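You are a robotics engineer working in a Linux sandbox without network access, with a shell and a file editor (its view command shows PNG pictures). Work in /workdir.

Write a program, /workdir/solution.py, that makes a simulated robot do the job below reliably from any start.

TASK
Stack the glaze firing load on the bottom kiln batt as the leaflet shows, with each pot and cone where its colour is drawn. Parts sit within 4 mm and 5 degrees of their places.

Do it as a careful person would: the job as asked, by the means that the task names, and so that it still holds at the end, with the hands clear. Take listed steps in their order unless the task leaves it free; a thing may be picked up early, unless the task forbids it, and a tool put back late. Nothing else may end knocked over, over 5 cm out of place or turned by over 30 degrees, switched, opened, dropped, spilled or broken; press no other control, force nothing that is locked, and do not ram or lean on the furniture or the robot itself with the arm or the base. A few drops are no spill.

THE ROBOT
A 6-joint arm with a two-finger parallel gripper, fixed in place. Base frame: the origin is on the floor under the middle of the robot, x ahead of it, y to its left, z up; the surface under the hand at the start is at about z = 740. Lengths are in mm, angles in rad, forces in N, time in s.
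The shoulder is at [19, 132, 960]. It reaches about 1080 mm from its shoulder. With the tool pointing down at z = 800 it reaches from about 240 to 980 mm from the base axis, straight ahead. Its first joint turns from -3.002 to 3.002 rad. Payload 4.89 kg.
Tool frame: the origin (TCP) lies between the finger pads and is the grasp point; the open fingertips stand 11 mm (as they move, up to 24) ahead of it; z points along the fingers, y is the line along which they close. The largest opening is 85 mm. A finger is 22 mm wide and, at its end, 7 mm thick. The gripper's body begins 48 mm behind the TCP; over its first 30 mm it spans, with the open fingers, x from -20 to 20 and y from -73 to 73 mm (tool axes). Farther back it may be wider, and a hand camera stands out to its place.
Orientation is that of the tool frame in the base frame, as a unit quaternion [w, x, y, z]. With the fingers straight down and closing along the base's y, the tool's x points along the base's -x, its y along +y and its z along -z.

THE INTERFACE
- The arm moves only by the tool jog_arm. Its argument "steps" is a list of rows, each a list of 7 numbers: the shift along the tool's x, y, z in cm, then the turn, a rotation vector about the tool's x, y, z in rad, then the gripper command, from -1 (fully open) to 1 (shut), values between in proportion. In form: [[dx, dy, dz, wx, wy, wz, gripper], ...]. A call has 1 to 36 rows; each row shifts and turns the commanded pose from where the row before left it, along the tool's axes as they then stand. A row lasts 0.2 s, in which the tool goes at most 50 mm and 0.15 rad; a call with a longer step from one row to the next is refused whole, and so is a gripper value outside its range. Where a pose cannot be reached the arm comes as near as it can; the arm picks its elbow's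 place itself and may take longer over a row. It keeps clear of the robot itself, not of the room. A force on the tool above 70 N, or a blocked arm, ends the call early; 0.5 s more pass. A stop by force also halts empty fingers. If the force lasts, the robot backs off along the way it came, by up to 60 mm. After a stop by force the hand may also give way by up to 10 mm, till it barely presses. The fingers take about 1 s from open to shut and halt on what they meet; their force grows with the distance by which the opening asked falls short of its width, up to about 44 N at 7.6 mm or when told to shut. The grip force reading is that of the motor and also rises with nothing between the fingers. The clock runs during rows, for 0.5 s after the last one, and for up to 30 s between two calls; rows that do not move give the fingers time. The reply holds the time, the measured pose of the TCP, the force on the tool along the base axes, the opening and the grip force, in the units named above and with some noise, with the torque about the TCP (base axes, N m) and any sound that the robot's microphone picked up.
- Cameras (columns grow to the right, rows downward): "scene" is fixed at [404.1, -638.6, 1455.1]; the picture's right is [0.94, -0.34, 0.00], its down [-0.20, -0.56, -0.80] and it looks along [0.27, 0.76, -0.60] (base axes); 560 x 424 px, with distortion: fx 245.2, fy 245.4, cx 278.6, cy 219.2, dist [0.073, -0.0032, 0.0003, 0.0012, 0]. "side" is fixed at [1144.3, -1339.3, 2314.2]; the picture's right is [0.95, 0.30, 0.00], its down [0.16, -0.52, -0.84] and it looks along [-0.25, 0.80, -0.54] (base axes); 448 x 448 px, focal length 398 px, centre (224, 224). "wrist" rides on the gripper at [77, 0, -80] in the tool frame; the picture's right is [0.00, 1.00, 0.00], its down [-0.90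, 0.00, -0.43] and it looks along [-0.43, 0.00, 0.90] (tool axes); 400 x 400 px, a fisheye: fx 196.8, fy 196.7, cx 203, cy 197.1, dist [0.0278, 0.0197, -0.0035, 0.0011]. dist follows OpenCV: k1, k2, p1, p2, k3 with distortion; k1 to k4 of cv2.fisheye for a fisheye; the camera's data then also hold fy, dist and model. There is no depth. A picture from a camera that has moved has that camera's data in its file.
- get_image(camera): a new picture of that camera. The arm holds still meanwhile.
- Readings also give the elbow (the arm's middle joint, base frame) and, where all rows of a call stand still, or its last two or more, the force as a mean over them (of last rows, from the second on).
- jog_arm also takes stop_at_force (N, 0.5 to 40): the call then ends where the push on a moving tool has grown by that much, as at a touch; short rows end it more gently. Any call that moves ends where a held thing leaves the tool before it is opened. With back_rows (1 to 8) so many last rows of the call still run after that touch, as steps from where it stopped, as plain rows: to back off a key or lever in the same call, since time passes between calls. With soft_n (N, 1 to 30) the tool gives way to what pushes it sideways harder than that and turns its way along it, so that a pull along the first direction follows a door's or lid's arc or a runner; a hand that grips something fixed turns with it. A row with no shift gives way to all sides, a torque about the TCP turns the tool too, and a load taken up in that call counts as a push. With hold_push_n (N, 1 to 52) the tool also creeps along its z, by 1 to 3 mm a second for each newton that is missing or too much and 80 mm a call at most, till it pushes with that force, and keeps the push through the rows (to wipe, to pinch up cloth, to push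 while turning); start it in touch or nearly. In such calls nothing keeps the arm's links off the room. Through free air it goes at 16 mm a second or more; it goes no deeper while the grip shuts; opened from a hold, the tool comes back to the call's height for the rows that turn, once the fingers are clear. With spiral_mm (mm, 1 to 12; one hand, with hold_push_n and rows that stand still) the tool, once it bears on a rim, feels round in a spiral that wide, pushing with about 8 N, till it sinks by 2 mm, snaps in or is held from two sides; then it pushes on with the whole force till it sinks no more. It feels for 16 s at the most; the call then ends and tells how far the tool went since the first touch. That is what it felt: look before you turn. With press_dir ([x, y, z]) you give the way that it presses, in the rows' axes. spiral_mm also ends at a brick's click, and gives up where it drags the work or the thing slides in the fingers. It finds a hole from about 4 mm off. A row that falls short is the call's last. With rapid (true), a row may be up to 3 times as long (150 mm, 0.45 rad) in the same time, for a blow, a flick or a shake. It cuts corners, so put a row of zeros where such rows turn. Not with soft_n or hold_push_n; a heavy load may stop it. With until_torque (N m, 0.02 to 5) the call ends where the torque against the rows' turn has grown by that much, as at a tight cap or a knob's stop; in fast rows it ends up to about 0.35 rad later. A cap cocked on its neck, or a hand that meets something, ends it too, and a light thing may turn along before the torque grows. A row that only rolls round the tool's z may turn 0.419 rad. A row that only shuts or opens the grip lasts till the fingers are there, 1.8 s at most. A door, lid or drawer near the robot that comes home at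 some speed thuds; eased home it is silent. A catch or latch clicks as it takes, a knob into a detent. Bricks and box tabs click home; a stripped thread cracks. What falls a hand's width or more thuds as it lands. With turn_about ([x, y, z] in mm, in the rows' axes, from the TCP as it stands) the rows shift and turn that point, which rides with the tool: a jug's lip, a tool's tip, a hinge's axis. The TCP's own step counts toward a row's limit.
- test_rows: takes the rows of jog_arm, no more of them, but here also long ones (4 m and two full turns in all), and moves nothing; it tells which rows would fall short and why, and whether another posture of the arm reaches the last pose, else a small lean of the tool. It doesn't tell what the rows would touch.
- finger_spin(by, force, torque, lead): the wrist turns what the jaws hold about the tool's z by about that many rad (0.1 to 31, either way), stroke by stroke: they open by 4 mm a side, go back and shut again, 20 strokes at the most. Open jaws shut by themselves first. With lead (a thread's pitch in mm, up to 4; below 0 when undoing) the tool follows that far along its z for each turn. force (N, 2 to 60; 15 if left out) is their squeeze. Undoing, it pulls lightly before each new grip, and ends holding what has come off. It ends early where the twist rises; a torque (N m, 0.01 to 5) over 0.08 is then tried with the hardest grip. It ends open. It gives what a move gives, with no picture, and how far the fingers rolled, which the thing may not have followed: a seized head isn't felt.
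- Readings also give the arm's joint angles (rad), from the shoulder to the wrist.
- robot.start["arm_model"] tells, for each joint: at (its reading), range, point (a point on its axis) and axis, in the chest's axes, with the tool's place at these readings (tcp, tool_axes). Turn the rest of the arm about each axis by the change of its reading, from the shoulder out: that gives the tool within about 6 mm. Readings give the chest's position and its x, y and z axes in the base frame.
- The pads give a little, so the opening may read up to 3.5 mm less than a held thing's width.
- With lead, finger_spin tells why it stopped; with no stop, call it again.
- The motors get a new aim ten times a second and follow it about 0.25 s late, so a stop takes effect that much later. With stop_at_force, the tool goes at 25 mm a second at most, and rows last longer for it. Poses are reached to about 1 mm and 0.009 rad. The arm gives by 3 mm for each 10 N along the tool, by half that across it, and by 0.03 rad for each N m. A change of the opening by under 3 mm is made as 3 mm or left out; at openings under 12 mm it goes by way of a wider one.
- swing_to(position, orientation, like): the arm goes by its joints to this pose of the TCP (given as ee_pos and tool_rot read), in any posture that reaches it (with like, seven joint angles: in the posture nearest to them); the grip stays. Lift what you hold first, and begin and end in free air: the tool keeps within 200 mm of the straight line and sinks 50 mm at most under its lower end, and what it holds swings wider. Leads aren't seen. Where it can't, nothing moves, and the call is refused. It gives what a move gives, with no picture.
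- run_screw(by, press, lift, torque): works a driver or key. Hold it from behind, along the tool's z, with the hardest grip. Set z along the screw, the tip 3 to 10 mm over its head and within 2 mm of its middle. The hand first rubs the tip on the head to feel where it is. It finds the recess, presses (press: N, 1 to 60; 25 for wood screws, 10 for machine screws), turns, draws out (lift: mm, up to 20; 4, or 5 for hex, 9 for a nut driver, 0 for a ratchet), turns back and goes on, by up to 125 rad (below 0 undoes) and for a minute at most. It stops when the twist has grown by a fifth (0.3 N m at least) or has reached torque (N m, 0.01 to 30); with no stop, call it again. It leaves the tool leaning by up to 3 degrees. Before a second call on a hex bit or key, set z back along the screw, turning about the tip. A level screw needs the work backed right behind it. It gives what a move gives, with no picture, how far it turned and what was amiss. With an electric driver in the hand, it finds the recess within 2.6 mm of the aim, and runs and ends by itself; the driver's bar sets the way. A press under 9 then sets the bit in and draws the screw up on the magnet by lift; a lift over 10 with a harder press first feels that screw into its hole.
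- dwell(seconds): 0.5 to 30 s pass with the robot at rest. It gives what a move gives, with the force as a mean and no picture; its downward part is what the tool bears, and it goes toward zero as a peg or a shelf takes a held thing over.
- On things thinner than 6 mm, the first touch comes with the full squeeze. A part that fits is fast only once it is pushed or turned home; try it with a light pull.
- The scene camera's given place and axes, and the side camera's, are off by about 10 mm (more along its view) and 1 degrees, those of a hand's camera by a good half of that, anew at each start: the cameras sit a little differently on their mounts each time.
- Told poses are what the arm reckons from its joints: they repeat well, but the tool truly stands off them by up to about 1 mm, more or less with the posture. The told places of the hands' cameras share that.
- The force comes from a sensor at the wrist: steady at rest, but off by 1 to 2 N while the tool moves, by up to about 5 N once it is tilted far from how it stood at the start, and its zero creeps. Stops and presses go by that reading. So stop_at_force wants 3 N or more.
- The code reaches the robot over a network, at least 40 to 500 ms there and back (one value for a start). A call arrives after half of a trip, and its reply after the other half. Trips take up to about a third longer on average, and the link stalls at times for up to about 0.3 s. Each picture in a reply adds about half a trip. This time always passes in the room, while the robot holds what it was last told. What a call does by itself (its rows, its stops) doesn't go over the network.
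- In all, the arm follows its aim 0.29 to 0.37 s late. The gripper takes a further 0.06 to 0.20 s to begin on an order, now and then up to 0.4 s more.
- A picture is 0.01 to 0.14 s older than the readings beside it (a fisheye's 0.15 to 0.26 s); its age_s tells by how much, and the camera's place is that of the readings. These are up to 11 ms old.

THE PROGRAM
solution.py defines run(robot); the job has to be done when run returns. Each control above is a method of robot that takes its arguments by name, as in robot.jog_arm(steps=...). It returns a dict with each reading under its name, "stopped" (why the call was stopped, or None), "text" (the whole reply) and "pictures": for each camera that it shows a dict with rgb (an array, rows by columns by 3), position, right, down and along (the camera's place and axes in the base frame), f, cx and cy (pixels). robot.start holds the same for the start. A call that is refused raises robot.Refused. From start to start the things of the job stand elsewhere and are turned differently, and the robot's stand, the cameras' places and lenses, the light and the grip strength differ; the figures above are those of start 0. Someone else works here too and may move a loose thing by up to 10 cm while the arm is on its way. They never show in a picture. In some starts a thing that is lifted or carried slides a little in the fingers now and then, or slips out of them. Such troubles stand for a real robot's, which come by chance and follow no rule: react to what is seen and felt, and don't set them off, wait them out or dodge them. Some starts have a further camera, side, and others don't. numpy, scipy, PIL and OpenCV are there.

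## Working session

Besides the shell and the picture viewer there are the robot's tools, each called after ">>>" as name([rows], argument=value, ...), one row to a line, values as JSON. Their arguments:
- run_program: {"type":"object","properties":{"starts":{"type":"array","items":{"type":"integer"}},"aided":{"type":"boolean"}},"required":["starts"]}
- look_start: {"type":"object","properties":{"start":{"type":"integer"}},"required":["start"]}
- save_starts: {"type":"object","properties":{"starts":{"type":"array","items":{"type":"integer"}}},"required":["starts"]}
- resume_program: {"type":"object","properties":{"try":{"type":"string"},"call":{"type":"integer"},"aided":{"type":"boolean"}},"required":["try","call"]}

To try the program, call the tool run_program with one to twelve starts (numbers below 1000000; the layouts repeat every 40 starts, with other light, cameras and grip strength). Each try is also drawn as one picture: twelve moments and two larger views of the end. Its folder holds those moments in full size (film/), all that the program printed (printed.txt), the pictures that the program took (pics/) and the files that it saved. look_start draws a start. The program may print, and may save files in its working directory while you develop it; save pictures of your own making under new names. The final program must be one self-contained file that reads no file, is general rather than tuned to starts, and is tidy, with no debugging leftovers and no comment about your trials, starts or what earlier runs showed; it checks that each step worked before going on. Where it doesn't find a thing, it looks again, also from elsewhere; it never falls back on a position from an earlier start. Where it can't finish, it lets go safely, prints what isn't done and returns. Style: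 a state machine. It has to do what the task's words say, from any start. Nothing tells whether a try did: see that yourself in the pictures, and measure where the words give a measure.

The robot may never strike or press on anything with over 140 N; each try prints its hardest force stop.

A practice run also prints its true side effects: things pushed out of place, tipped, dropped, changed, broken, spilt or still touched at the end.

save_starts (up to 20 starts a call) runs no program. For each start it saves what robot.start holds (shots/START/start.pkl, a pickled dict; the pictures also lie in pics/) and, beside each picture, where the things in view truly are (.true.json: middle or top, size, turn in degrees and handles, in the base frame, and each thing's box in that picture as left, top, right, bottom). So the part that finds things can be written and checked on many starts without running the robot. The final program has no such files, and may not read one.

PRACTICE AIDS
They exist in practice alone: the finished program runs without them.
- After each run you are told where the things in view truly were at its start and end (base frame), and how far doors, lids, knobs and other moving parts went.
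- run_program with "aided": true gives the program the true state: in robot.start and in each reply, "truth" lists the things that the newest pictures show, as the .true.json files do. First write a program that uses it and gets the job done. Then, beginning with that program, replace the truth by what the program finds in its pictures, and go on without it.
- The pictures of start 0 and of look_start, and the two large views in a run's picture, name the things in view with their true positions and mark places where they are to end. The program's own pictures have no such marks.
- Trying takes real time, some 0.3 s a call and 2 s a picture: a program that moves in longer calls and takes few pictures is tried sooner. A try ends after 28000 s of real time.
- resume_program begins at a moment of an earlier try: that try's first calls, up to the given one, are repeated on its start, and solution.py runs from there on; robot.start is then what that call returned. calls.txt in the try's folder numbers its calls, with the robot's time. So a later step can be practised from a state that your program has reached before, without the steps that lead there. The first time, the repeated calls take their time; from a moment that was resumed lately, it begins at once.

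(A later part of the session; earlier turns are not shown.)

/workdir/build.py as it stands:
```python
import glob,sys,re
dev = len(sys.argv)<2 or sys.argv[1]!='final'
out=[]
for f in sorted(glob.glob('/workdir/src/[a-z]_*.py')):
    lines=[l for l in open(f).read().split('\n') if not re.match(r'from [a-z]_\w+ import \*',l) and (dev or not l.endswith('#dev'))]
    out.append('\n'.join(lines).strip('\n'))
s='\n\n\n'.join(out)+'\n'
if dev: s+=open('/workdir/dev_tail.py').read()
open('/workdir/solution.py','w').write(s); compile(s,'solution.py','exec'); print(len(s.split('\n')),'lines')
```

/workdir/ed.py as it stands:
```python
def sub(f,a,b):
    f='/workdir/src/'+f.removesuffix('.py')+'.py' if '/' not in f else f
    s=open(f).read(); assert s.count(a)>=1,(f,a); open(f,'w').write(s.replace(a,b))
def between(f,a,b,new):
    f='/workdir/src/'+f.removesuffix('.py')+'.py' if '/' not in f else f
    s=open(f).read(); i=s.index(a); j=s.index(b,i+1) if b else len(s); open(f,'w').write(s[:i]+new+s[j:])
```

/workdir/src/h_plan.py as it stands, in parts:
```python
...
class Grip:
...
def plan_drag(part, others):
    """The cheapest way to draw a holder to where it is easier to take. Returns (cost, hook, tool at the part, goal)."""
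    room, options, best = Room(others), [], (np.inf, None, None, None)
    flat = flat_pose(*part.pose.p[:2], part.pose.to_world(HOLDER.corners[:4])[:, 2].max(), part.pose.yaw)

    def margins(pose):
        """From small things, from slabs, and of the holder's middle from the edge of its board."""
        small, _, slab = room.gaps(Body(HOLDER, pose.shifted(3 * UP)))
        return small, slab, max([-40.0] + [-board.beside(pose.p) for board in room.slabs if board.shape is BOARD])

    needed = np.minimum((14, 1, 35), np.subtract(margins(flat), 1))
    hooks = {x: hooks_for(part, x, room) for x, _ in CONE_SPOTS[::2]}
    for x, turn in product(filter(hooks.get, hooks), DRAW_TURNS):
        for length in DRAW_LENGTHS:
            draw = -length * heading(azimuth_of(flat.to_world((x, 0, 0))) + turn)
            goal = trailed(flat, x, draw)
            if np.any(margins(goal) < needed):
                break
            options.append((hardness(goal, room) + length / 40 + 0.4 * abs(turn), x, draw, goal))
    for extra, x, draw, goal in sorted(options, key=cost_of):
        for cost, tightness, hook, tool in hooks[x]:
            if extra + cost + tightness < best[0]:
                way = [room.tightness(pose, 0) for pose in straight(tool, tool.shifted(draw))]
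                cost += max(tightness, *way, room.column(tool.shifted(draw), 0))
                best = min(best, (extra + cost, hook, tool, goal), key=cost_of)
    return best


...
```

```bash
cd /workdir && export OMP_NUM_THREADS=1 OPENBLAS_NUM_THREADS=1 && cat v/r0.txt | tail -4; cat > e1.py <<'E'
from ed import *
sub('h_plan','''            if np.any(margins(goal) < needed):
''','''            pushed = -np.sign(x) * draw @ flat.R[:, 0]
            if pushed > 20 or np.any(margins(goal) < needed):
''')
sub('h_plan','''            if extra + cost + tightness < best[0]:''','''            if extra + cost + 2 * tightness < best[0]:''')
sub('h_plan','''                cost += max(tightness, *way''','''                cost += 2 * max(tightness, *way''')
E
python e1.py && python build.py; A="020_start1106 020_start1106@212 020_start1106@238 020_start1101 020_start1095 020_start1089 020_start1088"; B="020_start1083 019_start1042 018_start1036 018_start1018 017_start131 016_start35 014_start65"; timeout 560 python t_drag.py 2.2 $A $B > v/r0.txt 2>&1 & timeout 560 python t_drag.py 3.6 $A $B > v/r1.txt 2>&1; wait; cat v/r0.txt; echo; cat v/r1.txt
```

```text
020_start1106 [938.0, 413.0] 86 | drag 36.0 [18.0, -85.0] z 11 -> [946.0, 330.0] 70 gap 13 | aside 0.9 False 42 gap 18 | then 0.7 26 s
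020_start1106 [921.0, 405.0] 97 | drag 36.0 [53.0, -69.0] z 11 -> [957.0, 338.0] 70 gap 31 | then 3.1 12 s
020_start1101 [939.0, 507.0] 104 | drag -36.0 [-41.0, -52.0] z 14 -> [910.0, 455.0] 84 gap 4 | drag -36.0 [-8.0, -4.0] z 11 -> [904.0, 451.0] 81 gap 24 | aside 1.1 False 42 gap 7 | then 0.6 29 s
020_start1095 [1001.0, 314.0] -101 | drag 36.0 [-37.0, 5.0] z 11 -> [974.0, 317.0] -117 gap 24 | then 3.3 44 s
2492 lines
020_start1106 [960.0, 425.0] 106 | drag -36.0 [-25.0, -83.0] z 11 -> [945.0, 344.0] 89 gap 9 | aside 4.0 True 49 gap 4 | then 0.7 24 s
020_start1106 [938.0, 413.0] 86 | drag 36.0 [-27.0, -1.0] z 11 -> [919.0, 413.0] 99 gap 12 | drag 36.0 [2.0, -9.0] z 11 -> [921.0, 404.0] 99 gap 30 | drag 36.0 [5.0, -7.0] z 11 -> [925.0, 397.0] 97 gap 32 | drag 36.0 [-6.0, 7.0] z 11 -> [921.0, 403.0] 99 gap 29 | drag 36.0 [5.0, -7.0] z 11 -> [925.0, 396.0] 97 gap 33 | then inf 66 s
020_start1106 [921.0, 405.0] 97 | drag 36.0 [2.0, -9.0] z 11 -> [923.0, 396.0] 96 gap 30 | drag 36.0 [5.0, -7.0] z 11 -> [926.0, 389.0] 94 gap 32 | drag 36.0 [-6.0, 7.0] z 11 -> [922.0, 396.0] 97 gap 29 | drag 36.0 [5.0, -7.0] z 11 -> [926.0, 388.0] 94 gap 32 | drag 36.0 [-6.0, 7.0] z 11 -> [922.0, 395.0] 97 gap 25 | then inf 65 s
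020_start1101 [939.0, 507.0] 104 | drag -36.0 [-41.0, -52.0] z 14 -> [911.0, 455.0] 83 gap 4 | drag -36.0 [-8.0, -4.0] z 11 -> [905.0, 451.0] 79 gap 24 | then 3.7 24 s
020_start1095 [1001.0, 314.0] -101 | drag 36.0 [-37.0, 5.0] z 11 -> [975.0, 316.0] -118 gap 24 | then 3.3 44 s
020_start1089 [928.0, 517.0] 80 | drag -36.0 [-37.0, -3.0] z 11 -> [901.0, 511.0] 63 gap 14 | then 3.2 10 s
020_start1088 [994.0, 428.0] -163 | drag 36.0 [-16.0, -66.0] z 14 -> [970.0, 375.0] -139 gap 4 | then 3.2 4 s
020_start1083 [918.0, 410.0] 110 | drag -36.0 [-34.0, -15.0] z 11 -> [895.0, 398.0] 92 gap 46 | then 1.9 17 s
019_start1042 [927.0, 430.0] 147 | drag 36.0 [-24.0, -13.0] z 11 -> [906.0, 424.0] 158 gap 41 | then 2.2 14 s
018_start1036 [982.0, 310.0] 121 | drag -36.0 [-64.0, -19.0] z 11 -> [937.0, 296.0] 88 gap 14 | then 2.5 11 s
018_start1018 [439.0, 948.0] -164 | drag 36.0 [26.0, -45.0] z 11 -> [457.0, 917.0] -138 gap 3 | aside 2.1 False 42 gap 12 | then 0.6 12 s
017_start131 [918.0, 448.0] 117 | drag -36.0 [-47.0, -22.0] z 11 -> [887.0, 430.0] 92 gap 34 | then 2.4 16 s
016_start35 [934.0, 356.0] 124 | drag -36.0 [-37.0, -37.0] z 11 -> [911.0, 324.0] 100 gap 40 | aside 1.5 False 42 gap 4 | then 0.8 23 s
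014_start65 [940.0, 480.0] -102 | drag 36.0 [-33.0, -17.0] z 11 -> [915.0, 461.0] -114 gap 13 | then 2.8 10 s

020_start1106 [960.0, 425.0] 106 | drag -36.0 [-25.0, -83.0] z 11 -> [943.0, 344.0] 93 gap 9 | drag -36.0 [-9.0, -3.0] z 11 -> [936.0, 341.0] 90 gap 24 | aside 4.0 True 49 gap 15 | then 0.7 43 s
020_start1106 [938.0, 413.0] 86 | drag 36.0 [-27.0, -1.0] z 11 -> [917.0, 412.0] 95 gap 12 | drag 36.0 [2.0, -9.0] z 11 -> [918.0, 404.0] 95 gap 30 | drag 36.0 [5.0, -7.0] z 11 -> [923.0, 396.0] 93 gap 32 | drag 36.0 [5.0, -7.0] z 11 -> [927.0, 389.0] 91 gap 30 | drag 36.0 [-6.0, 7.0] z 11 -> [922.0, 396.0] 93 gap 26 | then inf 65 s
020_start1106 [921.0, 405.0] 97 | drag 36.0 [2.0, -9.0] z 11 -> [923.0, 396.0] 97 gap 30 | drag 36.0 [5.0, -7.0] z 11 -> [927.0, 389.0] 95 gap 32 | drag 36.0 [-6.0, 7.0] z 11 -> [922.0, 396.0] 97 gap 29 | drag 36.0 [5.0, -7.0] z 11 -> [927.0, 389.0] 95 gap 32 | drag 36.0 [-6.0, 7.0] z 11 -> [922.0, 395.0] 97 gap 25 | then inf 68 s
020_start1101 [939.0, 507.0] 104 | drag -36.0 [-41.0, -52.0] z 14 -> [908.0, 456.0] 88 gap 4 | aside 4.3 True 49 gap 17 | then 0.6 15 s
020_start1095 [1001.0, 314.0] -101 | drag 36.0 [-37.0, 5.0] z 11 -> [972.0, 318.0] -113 gap 24 | then 3.6 45 s
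020_start1089 [928.0, 517.0] 80 | drag -36.0 [-37.0, -3.0] z 11 -> [898.0, 513.0] 68 gap 14 | then 3.5 9 s
020_start1088 [994.0, 428.0] -163 | drag 36.0 [-16.0, -66.0] z 14 -> [972.0, 372.0] -145 gap 4 | then 3.2 3 s
020_start1083 [918.0, 410.0] 110 | drag -36.0 [-34.0, -15.0] z 11 -> [891.0, 398.0] 98 gap 46 | then 3.3 22 s
019_start1042 [927.0, 430.0] 147 | drag 36.0 [-24.0, -13.0] z 11 -> [905.0, 422.0] 155 gap 41 | then 2.3 17 s
018_start1036 [982.0, 310.0] 121 | drag -36.0 [-64.0, -19.0] z 11 -> [931.0, 295.0] 98 gap 14 | aside 3.4 True 49 gap 27 | then 0.8 21 s
018_start1018 [439.0, 948.0] -164 | drag 36.0 [26.0, -45.0] z 11 -> [460.0, 913.0] -146 gap 3 | aside 1.8 False 42 gap 4 | then 0.6 12 s
017_start131 [918.0, 448.0] 117 | drag -36.0 [-47.0, -22.0] z 11 -> [882.0, 429.0] 100 gap 34 | aside 2.8 True 49 gap 26 | then 0.8 20 s
016_start35 [934.0, 356.0] 124 | drag -36.0 [-37.0, -37.0] z 11 -> [907.0, 323.0] 107 gap 40 | aside 3.4 True 49 gap 26 | then 0.8 20 s
014_start65 [940.0, 480.0] -102 | drag 36.0 [-33.0, -17.0] z 11 -> [913.0, 462.0] -111 gap 13 | then 3.2 10 s
```

```bash
cd /workdir && ls && wc -l src/* && cat src/h_plan.py
```

```text
ba0.py
base.py
build.py
cal0.npy
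calls.py
cam.py
collect_run.py
collect_tail.py
colours.pkl
colours2.pkl
dev.py
dev_tail.py
e1.py
e2.py
e3.py
e4.py
e5.py
ed.py
inject.py
lay.py
leaf0.pkl
mkset.py
mkstates.py
n.sh
pics
rp.py
runs
shots
snaps.py
solution.py
src
src_009
src_011
src_012
src_013
src_014
src_017
src_018
src_019
src_020
start0
stats.py
t.py
t2.py
t_bias.py
t_comp.py
t_cones.py
t_drag.py
t_early.py
t_end.py
t_far.py
t_feas.py
t_gap.py
t_hand.py
t_lean.py
t_model.py
t_odd.py
t_plans.py
t_recheck.py
t_rods.py
t_routes.py
t_search.py
t_top.py
t_touch.py
th.py
v
   172 src/a_geo.py
   135 src/b_shape.py
    94 src/c_parts.py
   179 src/d_view.py
   126 src/f_fit.py
   395 src/g_search.py
   365 src/h_plan.py
    73 src/i_arm.py
   334 src/j_bench.py
   560 src/k_job.py
  2433 total
from g_search import *
# ---------------------------------------------------------------- keeping clear


@lru_cache(maxsize=None)
def hand_shape(opening):
    return Shape(hand_pieces(opening), spacing=5.0)


def arm_balls(q):
    """Centres and radii of balls that fill the arm, the gripper's body and the camera."""
    elbow, end, side, wrist, tool = arm_points(q)
    z, link = tool.R[:, 2], unit(wrist - end - WRIST_SIDE * side)
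    shoulder, upper_arm = ARM_FOOT + UPPER_ARM_SIDE * side, elbow - ARM_FOOT
    rods = [(shoulder, shoulder + 0.75 * upper_arm, (73, 73), 16),
            (shoulder + 0.75 * upper_arm, shoulder + upper_arm, (75, 83), 8),
            (elbow + 15 * side, elbow + 170 * side, (71, 71), 7),
            (elbow + FOREARM_SIDE * side, end + FOREARM_SIDE * side, (69, 67), 18),
            (end, end + WRIST_SIDE * side, (60, 58), 7),
            (end + WRIST_SIDE * side - 20 * link, wrist, (58, 58), 7),
            (wrist - 20 * z, tool.p - 110 * z, (58, 44), 8),
            (tool.to_world((80, 0, -92)), tool.to_world((45, 0, -130)), (29, 29), 3)]
    return (np.vstack([np.linspace(a, b, count) for a, b, _, count in rods]),
            np.concatenate([np.linspace(*radii, count) for _, _, radii, count in rods]))


class Room:
    """The things to keep clear of. With slack, the hand and the arm may come that much closer to them."""

    def __init__(self, bodies, slack=0.0):
        skins = [body.pose.to_world(body.shape.skin) for body in bodies]
        self.walls = [body for body in bodies if body.shape in (LEAFLET, FENCE)]
        self.slabs = [body for body in bodies if body.shape.radius > 70 and body not in self.walls]
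        self.small = np.vstack([np.zeros((0, 3))] + [skin for skin, body in zip(skins, bodies) if body.shape.radius <= 70])
        self.cones = [body for body in bodies if body.shape is CONE]
        self.tree, self.slack = cKDTree(np.vstack([np.zeros((1, 3))] + skins)), slack

    def arm_gap(self, q):
        centres, radii = arm_balls(q)
        distances = self.tree.query(centres, distance_upper_bound=125)[0]
        stand = np.maximum(np.hypot(centres[:, 0], centres[:, 1]) - STAND_RADIUS, centres[:, 2] - STAND_TOP)
        return float((np.min([distances, stand, centres[:, 2] - TABLE_Z], axis=0) - radii).min())

    def gaps(self, body):
        """A body's distance from small things, from the leaflet or the fence, and from slabs or the table."""
        near = self.small[np.abs(self.small - body.centre).max(1) < body.shape.radius + 15]
        skin = body.pose.to_world(body.shape.skin)
        low = skin[skin[:, 2] < max([TABLE_Z] + [slab.top for slab in self.slabs]) + 25]
        return (body.gap(near).min(initial=40.0),
                min([40.0] + [wall.gap(skin).min() for wall in self.walls if wall.gap(body.centre) < body.shape.radius + 40]),
                min([skin[:, 2].min() - TABLE_Z] + [slab.gap(low).min(initial=40.0) for slab in self.slabs]))

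    def tightness(self, tool, opening):
        """A cost for having the hand there: infinite if that is out of reach or touches something."""
        q = joints_for(tool, 0.03 * self.slack)
        arm = -np.inf if q is None else self.arm_gap(q) + self.slack
        if arm < 3:
            return np.inf
        hand = Body(hand_shape(round(opening)), tool)
        small, wall, slab = np.add(self.gaps(hand), self.slack)
        if small < 2 or wall < 5 or slab < 1:
            return np.inf
        cone = min([40.0] + [hand.gap(cone.pose.to_world(CONE.frame)).min() for cone in self.cones
                             if np.linalg.norm(cone.centre - tool.p) < 90])
        return (2.0 * np.exp(-(small - 2) / 4) + 3.0 * np.exp(-(cone - 2) / 2.5) + 0.3 * np.exp(-slab)
                + 2.0 * np.exp(-(min(arm, wall) - 3) / 7) + 2.0 * np.exp(-(q[2] - JOINT_LOW[2]) / 0.15)
                + 0.5 * np.exp(-(JOINT_HIGH[5] - abs(q[5])) / 0.1))

    def column(self, tool, opening):
        """The cost of coming straight down to a pose."""
        cost = 0.0
        for rise in (0, 18, 45, 80):
            cost = max(cost, self.tightness(tool.shifted(rise * UP), opening))
            if cost == np.inf:
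                break
        return cost


# ---------------------------------------------------------------- choosing a grip

EVERY_WAY = np.radians(np.arange(0, 360, 15))
LEANS = np.radians([0, 8, 16, 24, 32, 40, 50, 60, 75, 90, 105, 120, 135, 150, 180])
LET_GO, CONE_LET_GO = 12.0, 7.5

# A way to set the pads on a part, at a height and a place along the hand's heading. That spot lies at a depth
# from the fingertips or, without a depth, as high as their lowest corner and by toe towards that corner.
Way = namedtuple("Way", "cost height depth place toe", defaults=(None, 0.0, 7.0))

# For each kind: the headings of the hand, its greatest lean, the width, and the ways.
GRIPS = {
    SETTERS: (EVERY_WAY, 0.9, 51.0, [Way(0.0, 2.0), Way(0.8, 4.5), Way(0.5, 2.0, toe=0.0), Way(1.5, 2.0, toe=-7.0)]),
    POTS: (EVERY_WAY, np.pi, 46.0, [Way(0.0, 39, 12), Way(0.5, 39, 6)]),
    PROPS: (EVERY_WAY, np.pi, 26.0, [Way(0.0, 48, 14), Way(0.3, 48, 5), Way(0.6, 57, 8), Way(0.8, 34, 5)]),
    SHELVES: (np.radians([90, 270]), 0.3, 31.5, [Way(0.0, -5.0, toe=0.0), Way(1.0, 1.5, toe=0.0)]),
    HOLDERS: (BOTH_WAYS, 0.9, 28.0, [Way(0.0, 2.0), Way(1.0, 6.0), Way(2.0, 9.5)]
              + [Way(abs(place - 6) / 20, 2.0, place=place) for place in (-42, -32, -18, 18, 32, 42)]),
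    CONES: (np.radians([0, 60, 120, 180, 240, 300]), 0.9, 13.5, [Way(0.0, 15.0, toe=4.0), Way(1.0, 19.0)]),
}


class Grip:
    """A way to hold a part: hold is the part's pose in the tool frame.

    A rough grip only serves to put a part where it can be taken properly; it is given in a frame on the floor that
    the part lies on. Its fingers may come askew and turn the part about the upright as they shut.
    """

    def __init__(self, kind, yaw, lean, way, skew=0.0, floor=None):
        self.width, self.rough, self.skew = GRIPS[kind][2], floor is not None, abs(skew)
        self.opening = (self.width + 22 * abs(np.sin(skew))) / np.cos(skew) + LET_GO + 2
        self.let_go = self.opening if self.rough else self.width + (CONE_LET_GO if kind is CONES else LET_GO)
        self.cost = way.cost + 1.2 * min(abs(lean), 1.0) ** 1.5 + 2 * abs(skew) + 2 * self.rough
        self.sort = (way, lean) if kind.period == ROUND else (way, lean, yaw)
        R, tip = tool_rotation(yaw, lean), fingertip(self.width)
        spot = way.place * heading(yaw * (not self.rough)) + way.height * UP
        if kind is CONES and not self.rough:
            spot += 2.25 * np.cos(3 * yaw) * heading(yaw - np.pi / 2)
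        if way.depth is None:
            pad = R @ (way.toe * np.clip(lean / 0.45, -1, 1), 0, tip - 4)
            pad[2] = min((R @ (x, 0, tip))[2] for x in (-11, 11))
        else:
            pad = R @ (0, 0, tip - way.depth)
        tool, floor = Pose(R, spot - pad), floor or Pose()
        self.hold, self.approach = (floor @ tool).inv(), floor @ tool.turned((0, 0, skew), spot)


@lru_cache(maxsize=None)
def grips_for(kind):
    yaws, most_lean, _, ways = GRIPS[kind]
    leans = [sign * lean for lean in LEANS if lean <= most_lean for sign in ((1, -1) if 0 < lean < np.pi else (1,))]
    return [Grip(kind, *choice) for choice in product(yaws, leans, ways)]


@lru_cache(maxsize=None)
def rough_grips_for(kind):
    """For a far holder, and for a lying cone, which the pads' corners take just above the floor."""
    skews = np.radians([0, 15, -15, 28, -28, 38, -38])
    if kind is CONES:
        faces = [Pose(np.column_stack([UP, np.cross(UP, down), -down]), 4.55 * down)
                 for down in map(heading, np.radians([90, 210, 330]))]
        ways = [Way(abs(place - 21) / 12, 1.3, place=place, toe=11.0) for place in (13, 21, 28, 35)]
        leans = np.radians([0, 22, -22, 35, -35, 45, -45, 55, -55])
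        return [Grip(kind, *choice) for choice in product(BOTH_WAYS, leans, ways, skews, faces)]
    ways = [Way(abs(place) / 25, 2.0, place=place) for place in (-42, -30, -15, 0, 15, 30, 42)]
    choices = product(BOTH_WAYS, np.radians([24, -24, 34, -34, 44, -44]), ways, skews)
    return [Grip(kind, yaw, lean, way, skew, Pose()) for yaw, lean, way, skew in choices
            if kind is HOLDERS and abs(way.place) + 26 * abs(np.sin(skew)) < 50]


def equivalents(kind, pose):
    """The poses in which a part of this kind would look the same."""
    turns = EVERY_WAY if kind.period == ROUND else np.arange(0, 2 * np.pi - 0.1, kind.period)
    return [pose @ flat_pose(0, 0, 0, turn) for turn in turns]


def levelled(part):
    """The part's pose; a round one is spun till its y axis lies level."""
    if part.kind.period != ROUND or part.pose.tilt < 0.05:
        return part.pose
    up = part.pose.R[2]
    return part.pose @ flat_pose(0, 0, 0, np.arctan2(up[1], up[0]))


def handy(tool):
    """Whether the fingers point downward and close about level."""
    return tool.R[2, 2] < -0.4 and abs(tool.R[2, 1]) < 0.6


def best_setting(kind, goal, grip, room, hold=None, roll=0.0):
    """The cheapest tool pose that puts a part in this grip at the goal, as (cost, tool)."""
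    best = (np.inf, None)
    tools = [pose @ (hold or grip.hold).inv() for pose in equivalents(kind, goal)]
    joints = [joints_for(tool, 0.03 * room.slack) if handy(tool) else None for tool in tools]
    options = [(0.15 * abs(q[5] - roll), tool) for q, tool in zip(joints, tools) if q is not None]
    for cost, tool in sorted(options, key=cost_of):
        if cost + 0.1 < best[0]:
            best = min(best, (cost + room.column(tool, grip.let_go), tool), key=cost_of)
    return best


def can_shut(part, grip, tool, room):
    """Whether the fingers, which reach farther as they shut, and the part that they turn keep clear of the room."""
    if any(room.tightness(tool, opening) == np.inf for opening in (grip.width, (grip.width + grip.opening) / 2)):
        return False
    before, after = (min(room.gaps(Body(part.shape, pose.shifted(3 * UP)))) for pose in (part.pose, tool @ grip.hold))
    return not grip.skew or after > min(1, before - 1)


def plan_move(part, goals, grips, others, shunned=()):
    """The cheapest grip that takes the part and sets it at one of the goals, which are given with their costs.

    Returns (cost, grip, tool at the part, goal).
    """
    here, pose = Room(others if part.kind is SHELVES else [*others, part]), levelled(part)
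    there, shutting = Room([other for other in others if not rides_on(other, part)]), Room(others, 1.0)
    options, settings, best = [], {}, (np.inf, None, None, None)
    for grip in grips:
        tool = pose @ grip.approach
        if handy(tool) and joints_for(tool) is not None:
            options.append((grip.cost + 3 * abs(tool.R[2, 1]) + 1.5 * shunned.count(grip), grip, tool))
    for cost, grip, tool in sorted(options, key=cost_of):
        if cost + 0.8 * min(map(cost_of, settings.values()), default=0.0) + 0.15 > best[0]:
            break
        if cost + settings.get(grip.sort, [0.0])[0] < best[0]:
            cost += here.column(tool, grip.opening)
            if cost < best[0] and can_shut(part, grip, tool, shutting):
                if grip.sort not in settings:
                    settings[grip.sort] = min([(extra + best_setting(part.kind, goal, grip, there)[0], goal)
                                               for extra, goal in goals], key=cost_of, default=(np.inf, None))
                best = min(best, (cost + settings[grip.sort][0], grip, tool, settings[grip.sort][1]), key=cost_of)
    return best


# ---------------------------------------------------------------- dragging a holder that is too far for a grip

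# The shut fingertips in a holder's end hole; spot is where their lowest edge lies in the holder's frame.
Hook = namedtuple("Hook", "spot opening hold", defaults=(1.0, None))
HOOK_PLAY = 3.0
DRAW_TURNS, DRAW_LENGTHS = np.radians([0, 25, -25, 50, -50, 75, -75, 100, -100]), (12, 20, 30, 40, 55, 70, 90)


def hooks_for(part, x, room):
    """The ways to set the fingertips into the hole at x, as (cost, tightness, hook, tool); the cheapest first."""
    options = []
    for depth, short in ((5.0, 0.0), (3.0, 3.3), (2.0, 4.5)):
        hole = part.pose.to_world((x, 0, HOLDER_THICK - depth))
        out = azimuth_of(hole)
        spot = hole - short * heading(out)
        for turn, lean, back in product(np.arange(-0.5, 0.6, 0.125), np.arange(0.45, 0.95, 0.1), BOTH_WAYS):
            R = tool_rotation(out + turn + back, lean, out + turn)
            edge = min((R @ (side, 0, fingertip(0)) for side in (-11, 11)), key=lambda corner: corner[2])
            cost, tool = abs(turn) + abs(lean - 0.6) + short / 2, Pose(R, spot - edge)
            options.append((cost, room.column(tool, 0), Hook(part.pose.to_local(spot)), tool))
    return sorted((option for option in options if option[1] < np.inf), key=lambda option: sum(option[:2]))


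def trailed(pose, x, draw):
    """Where a holder gets to when it is drawn by the hole at x: it trails like a long cart."""
    for _ in range(10):
        hook = pose.to_world((x, 0, 0)) + (draw - HOOK_PLAY * unit(draw)) / 10
        axis = np.sign(x) * (hook - pose.to_world((-2.5 * x, 0, 0)))
        pose = flat_pose(*hook, np.arctan2(axis[1], axis[0])) @ flat_pose(-x, 0, 0)
    return pose


def hardness(pose, room):
    """A quick measure of how hard it is to take a holder that lies there. Where no grip fits, it goes by the reach."""
    best = 8 + max(reach_of(pose.p) - 850, 0) / 10
    for grip in grips_for(HOLDERS)[::2]:
        if grip.cost < best:
            best = min(best, grip.cost + room.tightness(pose @ grip.approach, grip.opening))
    return best


def plan_drag(part, others):
    """The cheapest way to draw a holder to where it is easier to take. Returns (cost, hook, tool at the part, goal)."""
    room, options, best = Room(others), [], (np.inf, None, None, None)
    flat = flat_pose(*part.pose.p[:2], part.pose.to_world(HOLDER.corners[:4])[:, 2].max(), part.pose.yaw)

    def margins(pose):
        """From small things, from slabs, and of the holder's middle from the edge of its board."""
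        small, _, slab = room.gaps(Body(HOLDER, pose.shifted(3 * UP)))
        return small, slab, max([-40.0] + [-board.beside(pose.p) for board in room.slabs if board.shape is BOARD])

    needed = np.minimum((14, 1, 35), np.subtract(margins(flat), 1))
    hooks = {x: hooks_for(part, x, room) for x, _ in CONE_SPOTS[::2]}
    for x, turn in product(filter(hooks.get, hooks), DRAW_TURNS):
        for length in DRAW_LENGTHS:
            draw = -length * heading(azimuth_of(flat.to_world((x, 0, 0))) + turn)
            goal = trailed(flat, x, draw)
            pushed = -np.sign(x) * draw @ flat.R[:, 0]
            if pushed > 20 or np.any(margins(goal) < needed):
                break
            options.append((hardness(goal, room) + length / 40 + 0.4 * abs(turn), x, draw, goal))
    for extra, x, draw, goal in sorted(options, key=cost_of):
        for cost, tightness, hook, tool in hooks[x]:
            if extra + cost + 2 * tightness < best[0]:
                way = [room.tightness(pose, 0) for pose in straight(tool, tool.shifted(draw))]
                cost += 2 * max(tightness, *way, room.column(tool.shifted(draw), 0))
                best = min(best, (extra + cost, hook, tool, goal), key=cost_of)
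    return best


# ---------------------------------------------------------------- routes and places to look from

CRUISING_Z = BOARD_Z + 80.0
SIDE_STEPS = np.vstack([ring(35, 10, count=8), ring(80, 20, count=8)])


def swing(a, b):
    """The poses on the way from a to b when all joints turn evenly."""
    first, last = joints_for(a, 0.12), joints_for(b, 0.12)
    count = int(max(apart(a, b)[0] / 18, np.abs(last - first).max() / 0.08)) + 1
    return [arm_points(q)[4] for q in np.linspace(first, last, count + 1)[1:-1]] + [b]


def raised(tool, height):
    """The pose lifted to a height, and drawn in if that is needed to reach it."""
    inward = unit((ARM_FOOT - tool.p) * LEVEL_PART)
    for back in range(0, 260, 20):
        pose = tool.shifted(max(0.0, height - tool.p[2]) * UP + back * inward)
        if joints_for(pose, 0.12) is not None:
            return pose
    return None


def find_route(start, goal, room, opening, load=None):
    """A clear way, as low as may be: up, round by the joints and down, if need be by steps aside. Else None."""

    def gaps(tool):
        q = joints_for(tool, 0.12)
        if q is None:
            return np.full(4, -np.inf)
        around = room.gaps(Body(hand_shape(round(opening)), tool))
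        if load:
            around = np.minimum(around, room.gaps(Body(load[0], tool @ load[1])))
        return np.array([room.arm_gap(q), *around])

    def clear(path):
        return all(np.all(gaps(pose) >= needed) for pose in path)

    def way_up(tool, height, steps):
        for foot in [tool, *map(tool.shifted, steps)]:
            top = raised(foot, height)
            path = top and [tool, *(straight(tool, foot) if foot is not tool else []), *straight(foot, top)]
            if path and clear(path):
                return path
        return None

    needed = np.minimum([8, 15, 15, 15], np.minimum(gaps(start), gaps(goal)) - 1.5)
    hanging = max(tool.p[2] - Body(load[0], tool @ load[1]).bottom for tool in (start, goal)) if load else 24.0
    for steps, lift in product(([], SIDE_STEPS), (0, 30, 60, 100, 160, 240, 330)):
        height = max(min(start.p[2], goal.p[2]), CRUISING_Z + hanging) + lift
        up = way_up(start, height, steps)
        down = up and way_up(goal, height, steps)
        across = down and swing(up[-1], down[-1])
        if across and clear(across):
            return up[1:] + across + down[-2::-1]
    return None


def vantages(arm, point, distance, bodies, seen_from=(), facing=None):
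    """Poses that show a point, from another side than the given eyes did; the best first."""
    room, mount, out = Room(bodies), arm.camera.mount, azimuth_of(point)
    screens = [body for body in bodies if body.gap(point) > 8]
    options = []
    for yaw in EVERY_WAY:
        for lean, towards in ((0, 0), (0.3, out), (0.55, out), (0.35, yaw)):
            R = tool_rotation(yaw, lean, towards)
            for back, farther in ((0, 0), (0, 70), (70, 0), (140, 0), (0, 160)):
                eye = point - R @ mount.R[:, 2] * (distance + farther) - back * heading(out)
                tool = Pose(R, eye - R @ mount.p)
                q = joints_for(tool) if min(eye[2], tool.p[2]) > 865 and reach_of(tool.p) > LEAST_REACH else None
                if q is not None:
                    cost = 0.6 * lean + (back + farther) / 90 + np.abs(q - arm.joints) @ [0.5, 0.3, 0.3, 0.2, 0.3, 0.2]
                    cost += sum(2.5 * np.exp(-(angle_between(eye - point, old - point) / 0.5) ** 2) for old in seen_from)
                    cost += 0 if facing is None else 4 * angle_between(eye - point, facing) ** 2
                    heapq.heappush(options, (cost, len(options), False, tool, eye))
    while options and options[0][0] < np.inf:
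        cost, index, checked, tool, eye = heapq.heappop(options)
        if checked:
            yield tool
        elif not Body(hand_shape(85), tool).hides(point[None], eye, 12)[0]:
            cost += 2 * room.tightness(tool, 85) + 3 * any(body.hides(point[None], eye)[0] for body in screens)
            heapq.heappush(options, (cost, index, True, tool, eye))
```

```bash
cd /workdir && cat t_drag.py && cat dev.py
```

```text
from t_plans import *
import h_plan
def real(pose,x,draw,k):
    for _ in range(10):
        hook=pose.to_world((x,0,0))+draw/10; axis=np.sign(x)*(hook-pose.to_world((-k*x,0,0))); pose=flat_pose(*hook,np.arctan2(axis[1],axis[0]))@flat_pose(-x,0,0)
    return pose
for arg in sys.argv[2:]:
    name,_,call=arg.partition('@'); st,L,S=rundata(name)
    call=int(call) if call else next(c for (c,n,D),(c2,n2,_) in zip(S,S[1:]) if n2=='DRAG')
    B=bench_at(name,call,'LOCATE' if '@' not in arg else 'CHOOSE'); H=B.only(HOLDERS); J=job(B); o=[name,F(H.pose.p[:2],0),round(np.degrees(H.pose.yaw))]; t0=time.time()
    for pl in B.places:
        if pl.step==6 and pl.part: B.parts.remove(pl.part); pl.part=None
    for k in range(5):
        m=J.early_move(B.open_places())
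        if not m: break
        if isinstance(m.grip,Hook):
            d=m.goal.to_world(m.grip.spot)-H.pose.to_world(m.grip.spot); x=36*np.sign(m.grip.spot[0]); H.pose=real(flat_pose(*H.pose.p,H.pose.yaw),x,d*LEVEL_PART,float(sys.argv[1]))
            o+=['| drag',x,F(d[:2],0),'z',round(m.grip.spot[2]),'->',F(H.pose.p[:2],0),round(np.degrees(H.pose.yaw))]
        else: o+=['| aside',round(m.grip.cost,1),m.grip.rough,round(m.grip.opening)]; H.pose=m.goal
        o+=['gap',round(Room(B.obstacles(H)).arm_gap(joints_for(m.tool)))]
    pots=[Body(POT,B.goal(pl)) for pl in B.open_places()]
    print(*o,'| then',round(plan_move(H,[(0.0,B.goal(B.places[-4]))],grips_for(HOLDERS),B.obstacles(H)+pots)[0],1),round(time.time()-t0),'s',flush=True); rundata.cache_clear()
import sys,pickle,glob,os,time; sys.path.insert(0,'/workdir/src')
import importlib
for f in sorted(glob.glob('/workdir/src/[a-j]_*.py')):
    globals().update(vars(importlib.import_module(os.path.basename(f)[:-3])))
np.set_printoptions(suppress=True,linewidth=200)
def load(path):
    L=pickle.load(open(path+'/log.pkl','rb'))
    s=L[0]['state']; cam=Camera(L[0]['pictures']['wrist'],Pose(rotation_of(s['tool_rot']),s['ee_pos']))
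    V=[];T={}
    for l in L:
        v=View(l['pictures']['wrist'],cam,l['state']['width']); v.tag=l.get('tag'); v.truth=l.get('truth',[]); V.append(v)
        for t in l.get('truth',[]): T[(t['name'],tuple(t['centre']))]=t
    return cam,V,list(T.values())
def named(T,n): return [t for t in T if n in t['name']]
def tpose(t): return flat_pose(*t['centre'][:2],t['foot_top_z'][0],np.radians(t['yaw']))
def overlay(v,bodies,zoom=3,centre=None,half=None,others=()):
    im=cv2.resize(v.rgb.astype(np.uint8)[:,:,::-1],None,fx=zoom,fy=zoom,interpolation=cv2.INTER_CUBIC).copy()
    m=cv2.resize(v.clear.astype(np.float32),None,fx=zoom,fy=zoom); cs,_=cv2.findContours((m>.5).astype(np.uint8),cv2.RETR_LIST,cv2.CHAIN_APPROX_NONE); cv2.drawContours(im,cs,-1,(255,255,0),1)
    for b in bodies:
        _,px,_,k=visible_contour(b,v,[o for o in [*bodies,*others] if o is not b])
        for p,kk in zip((px+.5)*zoom-.5,k): cv2.circle(im,tuple((p*16).round().astype(int)),12,[(0,0,255),(255,0,255),(0,200,0)][kk],-1,cv2.LINE_AA,4)
    if centre is not None:
        c=((v.pixels(np.asarray(centre,float))+.5)*zoom).astype(int); h=int(half*zoom)
        im=cv2.copyMakeBorder(im,2000,2000,2000,2000,cv2.BORDER_CONSTANT)[c[1]-h+2000:c[1]+h+2000,c[0]-h+2000:c[0]+h+2000]
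    return im
def sheet(ims,n,name='v/a.png'):
    ims=list(ims)
    while len(ims)%n: ims.append(np.zeros_like(ims[0]))
    cv2.imwrite(name,np.vstack([np.hstack(ims[i:i+n]) for i in range(0,len(ims),n)]))
RUNS=sorted(glob.glob('/workdir/runs/007_*'))+sorted(glob.glob('/workdir/runs/006_*'))
def calibrated(r):
    cam,V,T=load(r)
    b=Body(BATT,tpose(named(T,'batt')[0]),LEVEL); s=Body(SHELF,tpose(named(T,'shelf')[0]),LEVEL*[1,1,100,1,1,1])
    fit([b,s],V,(10,8,6,4,3,2,1.5,1.5),camera=cam); cam.calibrated=True
    for v in V: v.forget()
    return cam,V,T,b,s

def setup(r):
    cam,V,T=load(r); O=[v for v in V if v.tag=='over']
    P=find_plates(O,cam); cam.calibrated=True
    for v in V: v.forget()
    fit(P,V,(3,2,1.5,1.5),camera=cam)
    L=find_leaflet(O,P)
    return cam,V,T,P,L
def F(x,n=1): return np.round(np.asarray(x,float),n).tolist()
KINDS={k.name:k for k in(BATTS,SHELVES,SETTERS,POTS,PROPS,HOLDERS,CONES)}
def dataset(name):
    r=glob.glob('/workdir/runs/'+name)[0]; st,L,*rest=pickle.load(open(r+'/log.pkl','rb'))
    D=pickle.load(open(r+'/set.pkl','rb')) if os.path.exists(r+'/set.pkl') else rest[1]
    cam=Camera(st['pictures']['wrist'],Pose(rotation_of(st['tool_rot']),st['ee_pos'])); cam.told_mount=Pose(*D['mount']); cam.correct(D['error']); cam.calibrated=True
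    leaflet=Body(LEAFLET,Pose(*D['leaflet']),LEVEL,'white'); V=[]
    for k in D['looks']:
        o=L[k['call']-1][2]; v=View(o['pictures']['wrist'],cam,k['width']); v.call,v.state,v.truth=k['call'],k['state'],o.get('truth',[]); v.parts=[]; v.part=None; v.leaflet=leaflet
        for n,c,p,held,placed,mine in k['parts']:
            q=Part(KINDS[n],c,Pose(*p)); q.held,q.placed=held,placed; v.parts.append(q)
            if mine: v.part=q
        v.goal=k['goal'] and Pose(*k['goal']); V.append(v)
    return cam,V
def of(v,kind): return next(p for p in v.parts if p.kind is kind)
def rest(v,p): return [q for q in v.parts if q is not p]+[v.leaflet]
import builtins
def _f(x):
    if isinstance(x, Pose): return "<%.1f %.1f %.1f y%.0f t%.0f>" % (*x.p, np.degrees(x.yaw), np.degrees(x.tilt))
    if isinstance(x, (float, np.floating)): return "%.2f" % x
    if isinstance(x, np.ndarray): return "[" + " ".join(_f(v) for v in x) + "]"
    if isinstance(x, (tuple, list)): return "(" + " ".join(_f(v) for v in x) + ")"
    return str(x)
builtins.note=lambda *a: os.environ.get('LOUD') and print(*map(_f,a),flush=True)
def truth_of(start):
    import json; T={}
    for f in glob.glob(f'/workdir/shots/{start%40}/pics/*.true.json'):
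        J=json.load(open(f))
        for t in (J if isinstance(J,list) else J['things']): T[(t['name'],tuple(t['centre']))]=t
    return list(T.values())
def from_pics(name,first=0,last=10**9,widths=85):
    import json
    V=[];cam=None
    for f in sorted(glob.glob(f'/workdir/runs/{name}/pics/*_wrist.json')):
        J=json.load(open(f)); J['rgb']=cv2.imread(f[:-4]+'png')[:,:,::-1]; n=int(os.path.basename(f)[:3])
        if cam is None: cam=Camera(J,Pose(rotation_of([0,0,1,0]),np.array(J['position'])-rotation_of([0,0,1,0])@[77,0,-80]))
        elif first<=n<=last: V.append(View(J,cam,widths))
    return cam,V
from functools import lru_cache
@lru_cache(None)
def rundata(name):
    r='/workdir/runs/'+name; st,L,_=pickle.load(open(r+'/log.pkl','rb')); return st,L,pickle.load(open(r+'/states.pkl','rb'))
def bench_at(name,call,state=None):
    st,L,S=rundata(name); c,n,D=[s for s in S if s[0]<=call and state in(None,s[1])][-1]
    B=Bench([],Body(LEAFLET,Pose(*D['leaflet']),LEVEL,'white')); B.places=places_for(['blue','yellow','teal','pink','green'],['red','white','grey']); B.mine=None
    B.boards=[Body(BOARD,Pose(*p),LEVEL,'board') for p in D['boards']]; B.fixtures=[Body(RACK if r else BATTENS,Pose(*p)) for r,p in D['fixtures']]
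    for k,col,p,held,i,mine,standing in D['parts']:
        q=Part(KINDS[k],col,Pose(*p),STANDING if standing else LOOSE); q.held=held; B.parts.append(q)
        if i is not None: B.places[i].part=q
        if mine: B.mine=q
    for pl in B.places:
        if pl.part: pl.seat=B.only(pl.base).pose.inv()@pl.part.pose
    cam=Camera(st['pictures']['wrist'],Pose(rotation_of(st['tool_rot']),st['ee_pos'])); cam.told_mount=Pose(*D['mount']); cam.correct(D['error']); cam.calibrated=True; cam.cast=D['cast']
    B.cam,B.name,B.D=cam,name,D
    return B
def views_at(B,a,b):
    L=rundata(B.name)[1]; V=[]
    for i in range(a,b+1):
        if L[i-1][0]=='get_image':
            w=next(L[j][2]['width'] for j in range(i-2,-1,-1) if L[j][0]!='get_image'); v=View(L[i-1][2]['pictures']['wrist'],B.cam,w); v.call=i; v.truth=L[i-1][2].get('truth',[]); V.append(v)
    return V
def true_at(name,call,what):
    return [(t['name'],t['centre'],t['yaw'],t['tilt']) for t in rundata(name)[1][call-1][2].get('truth',[]) if what in t['name']]
```

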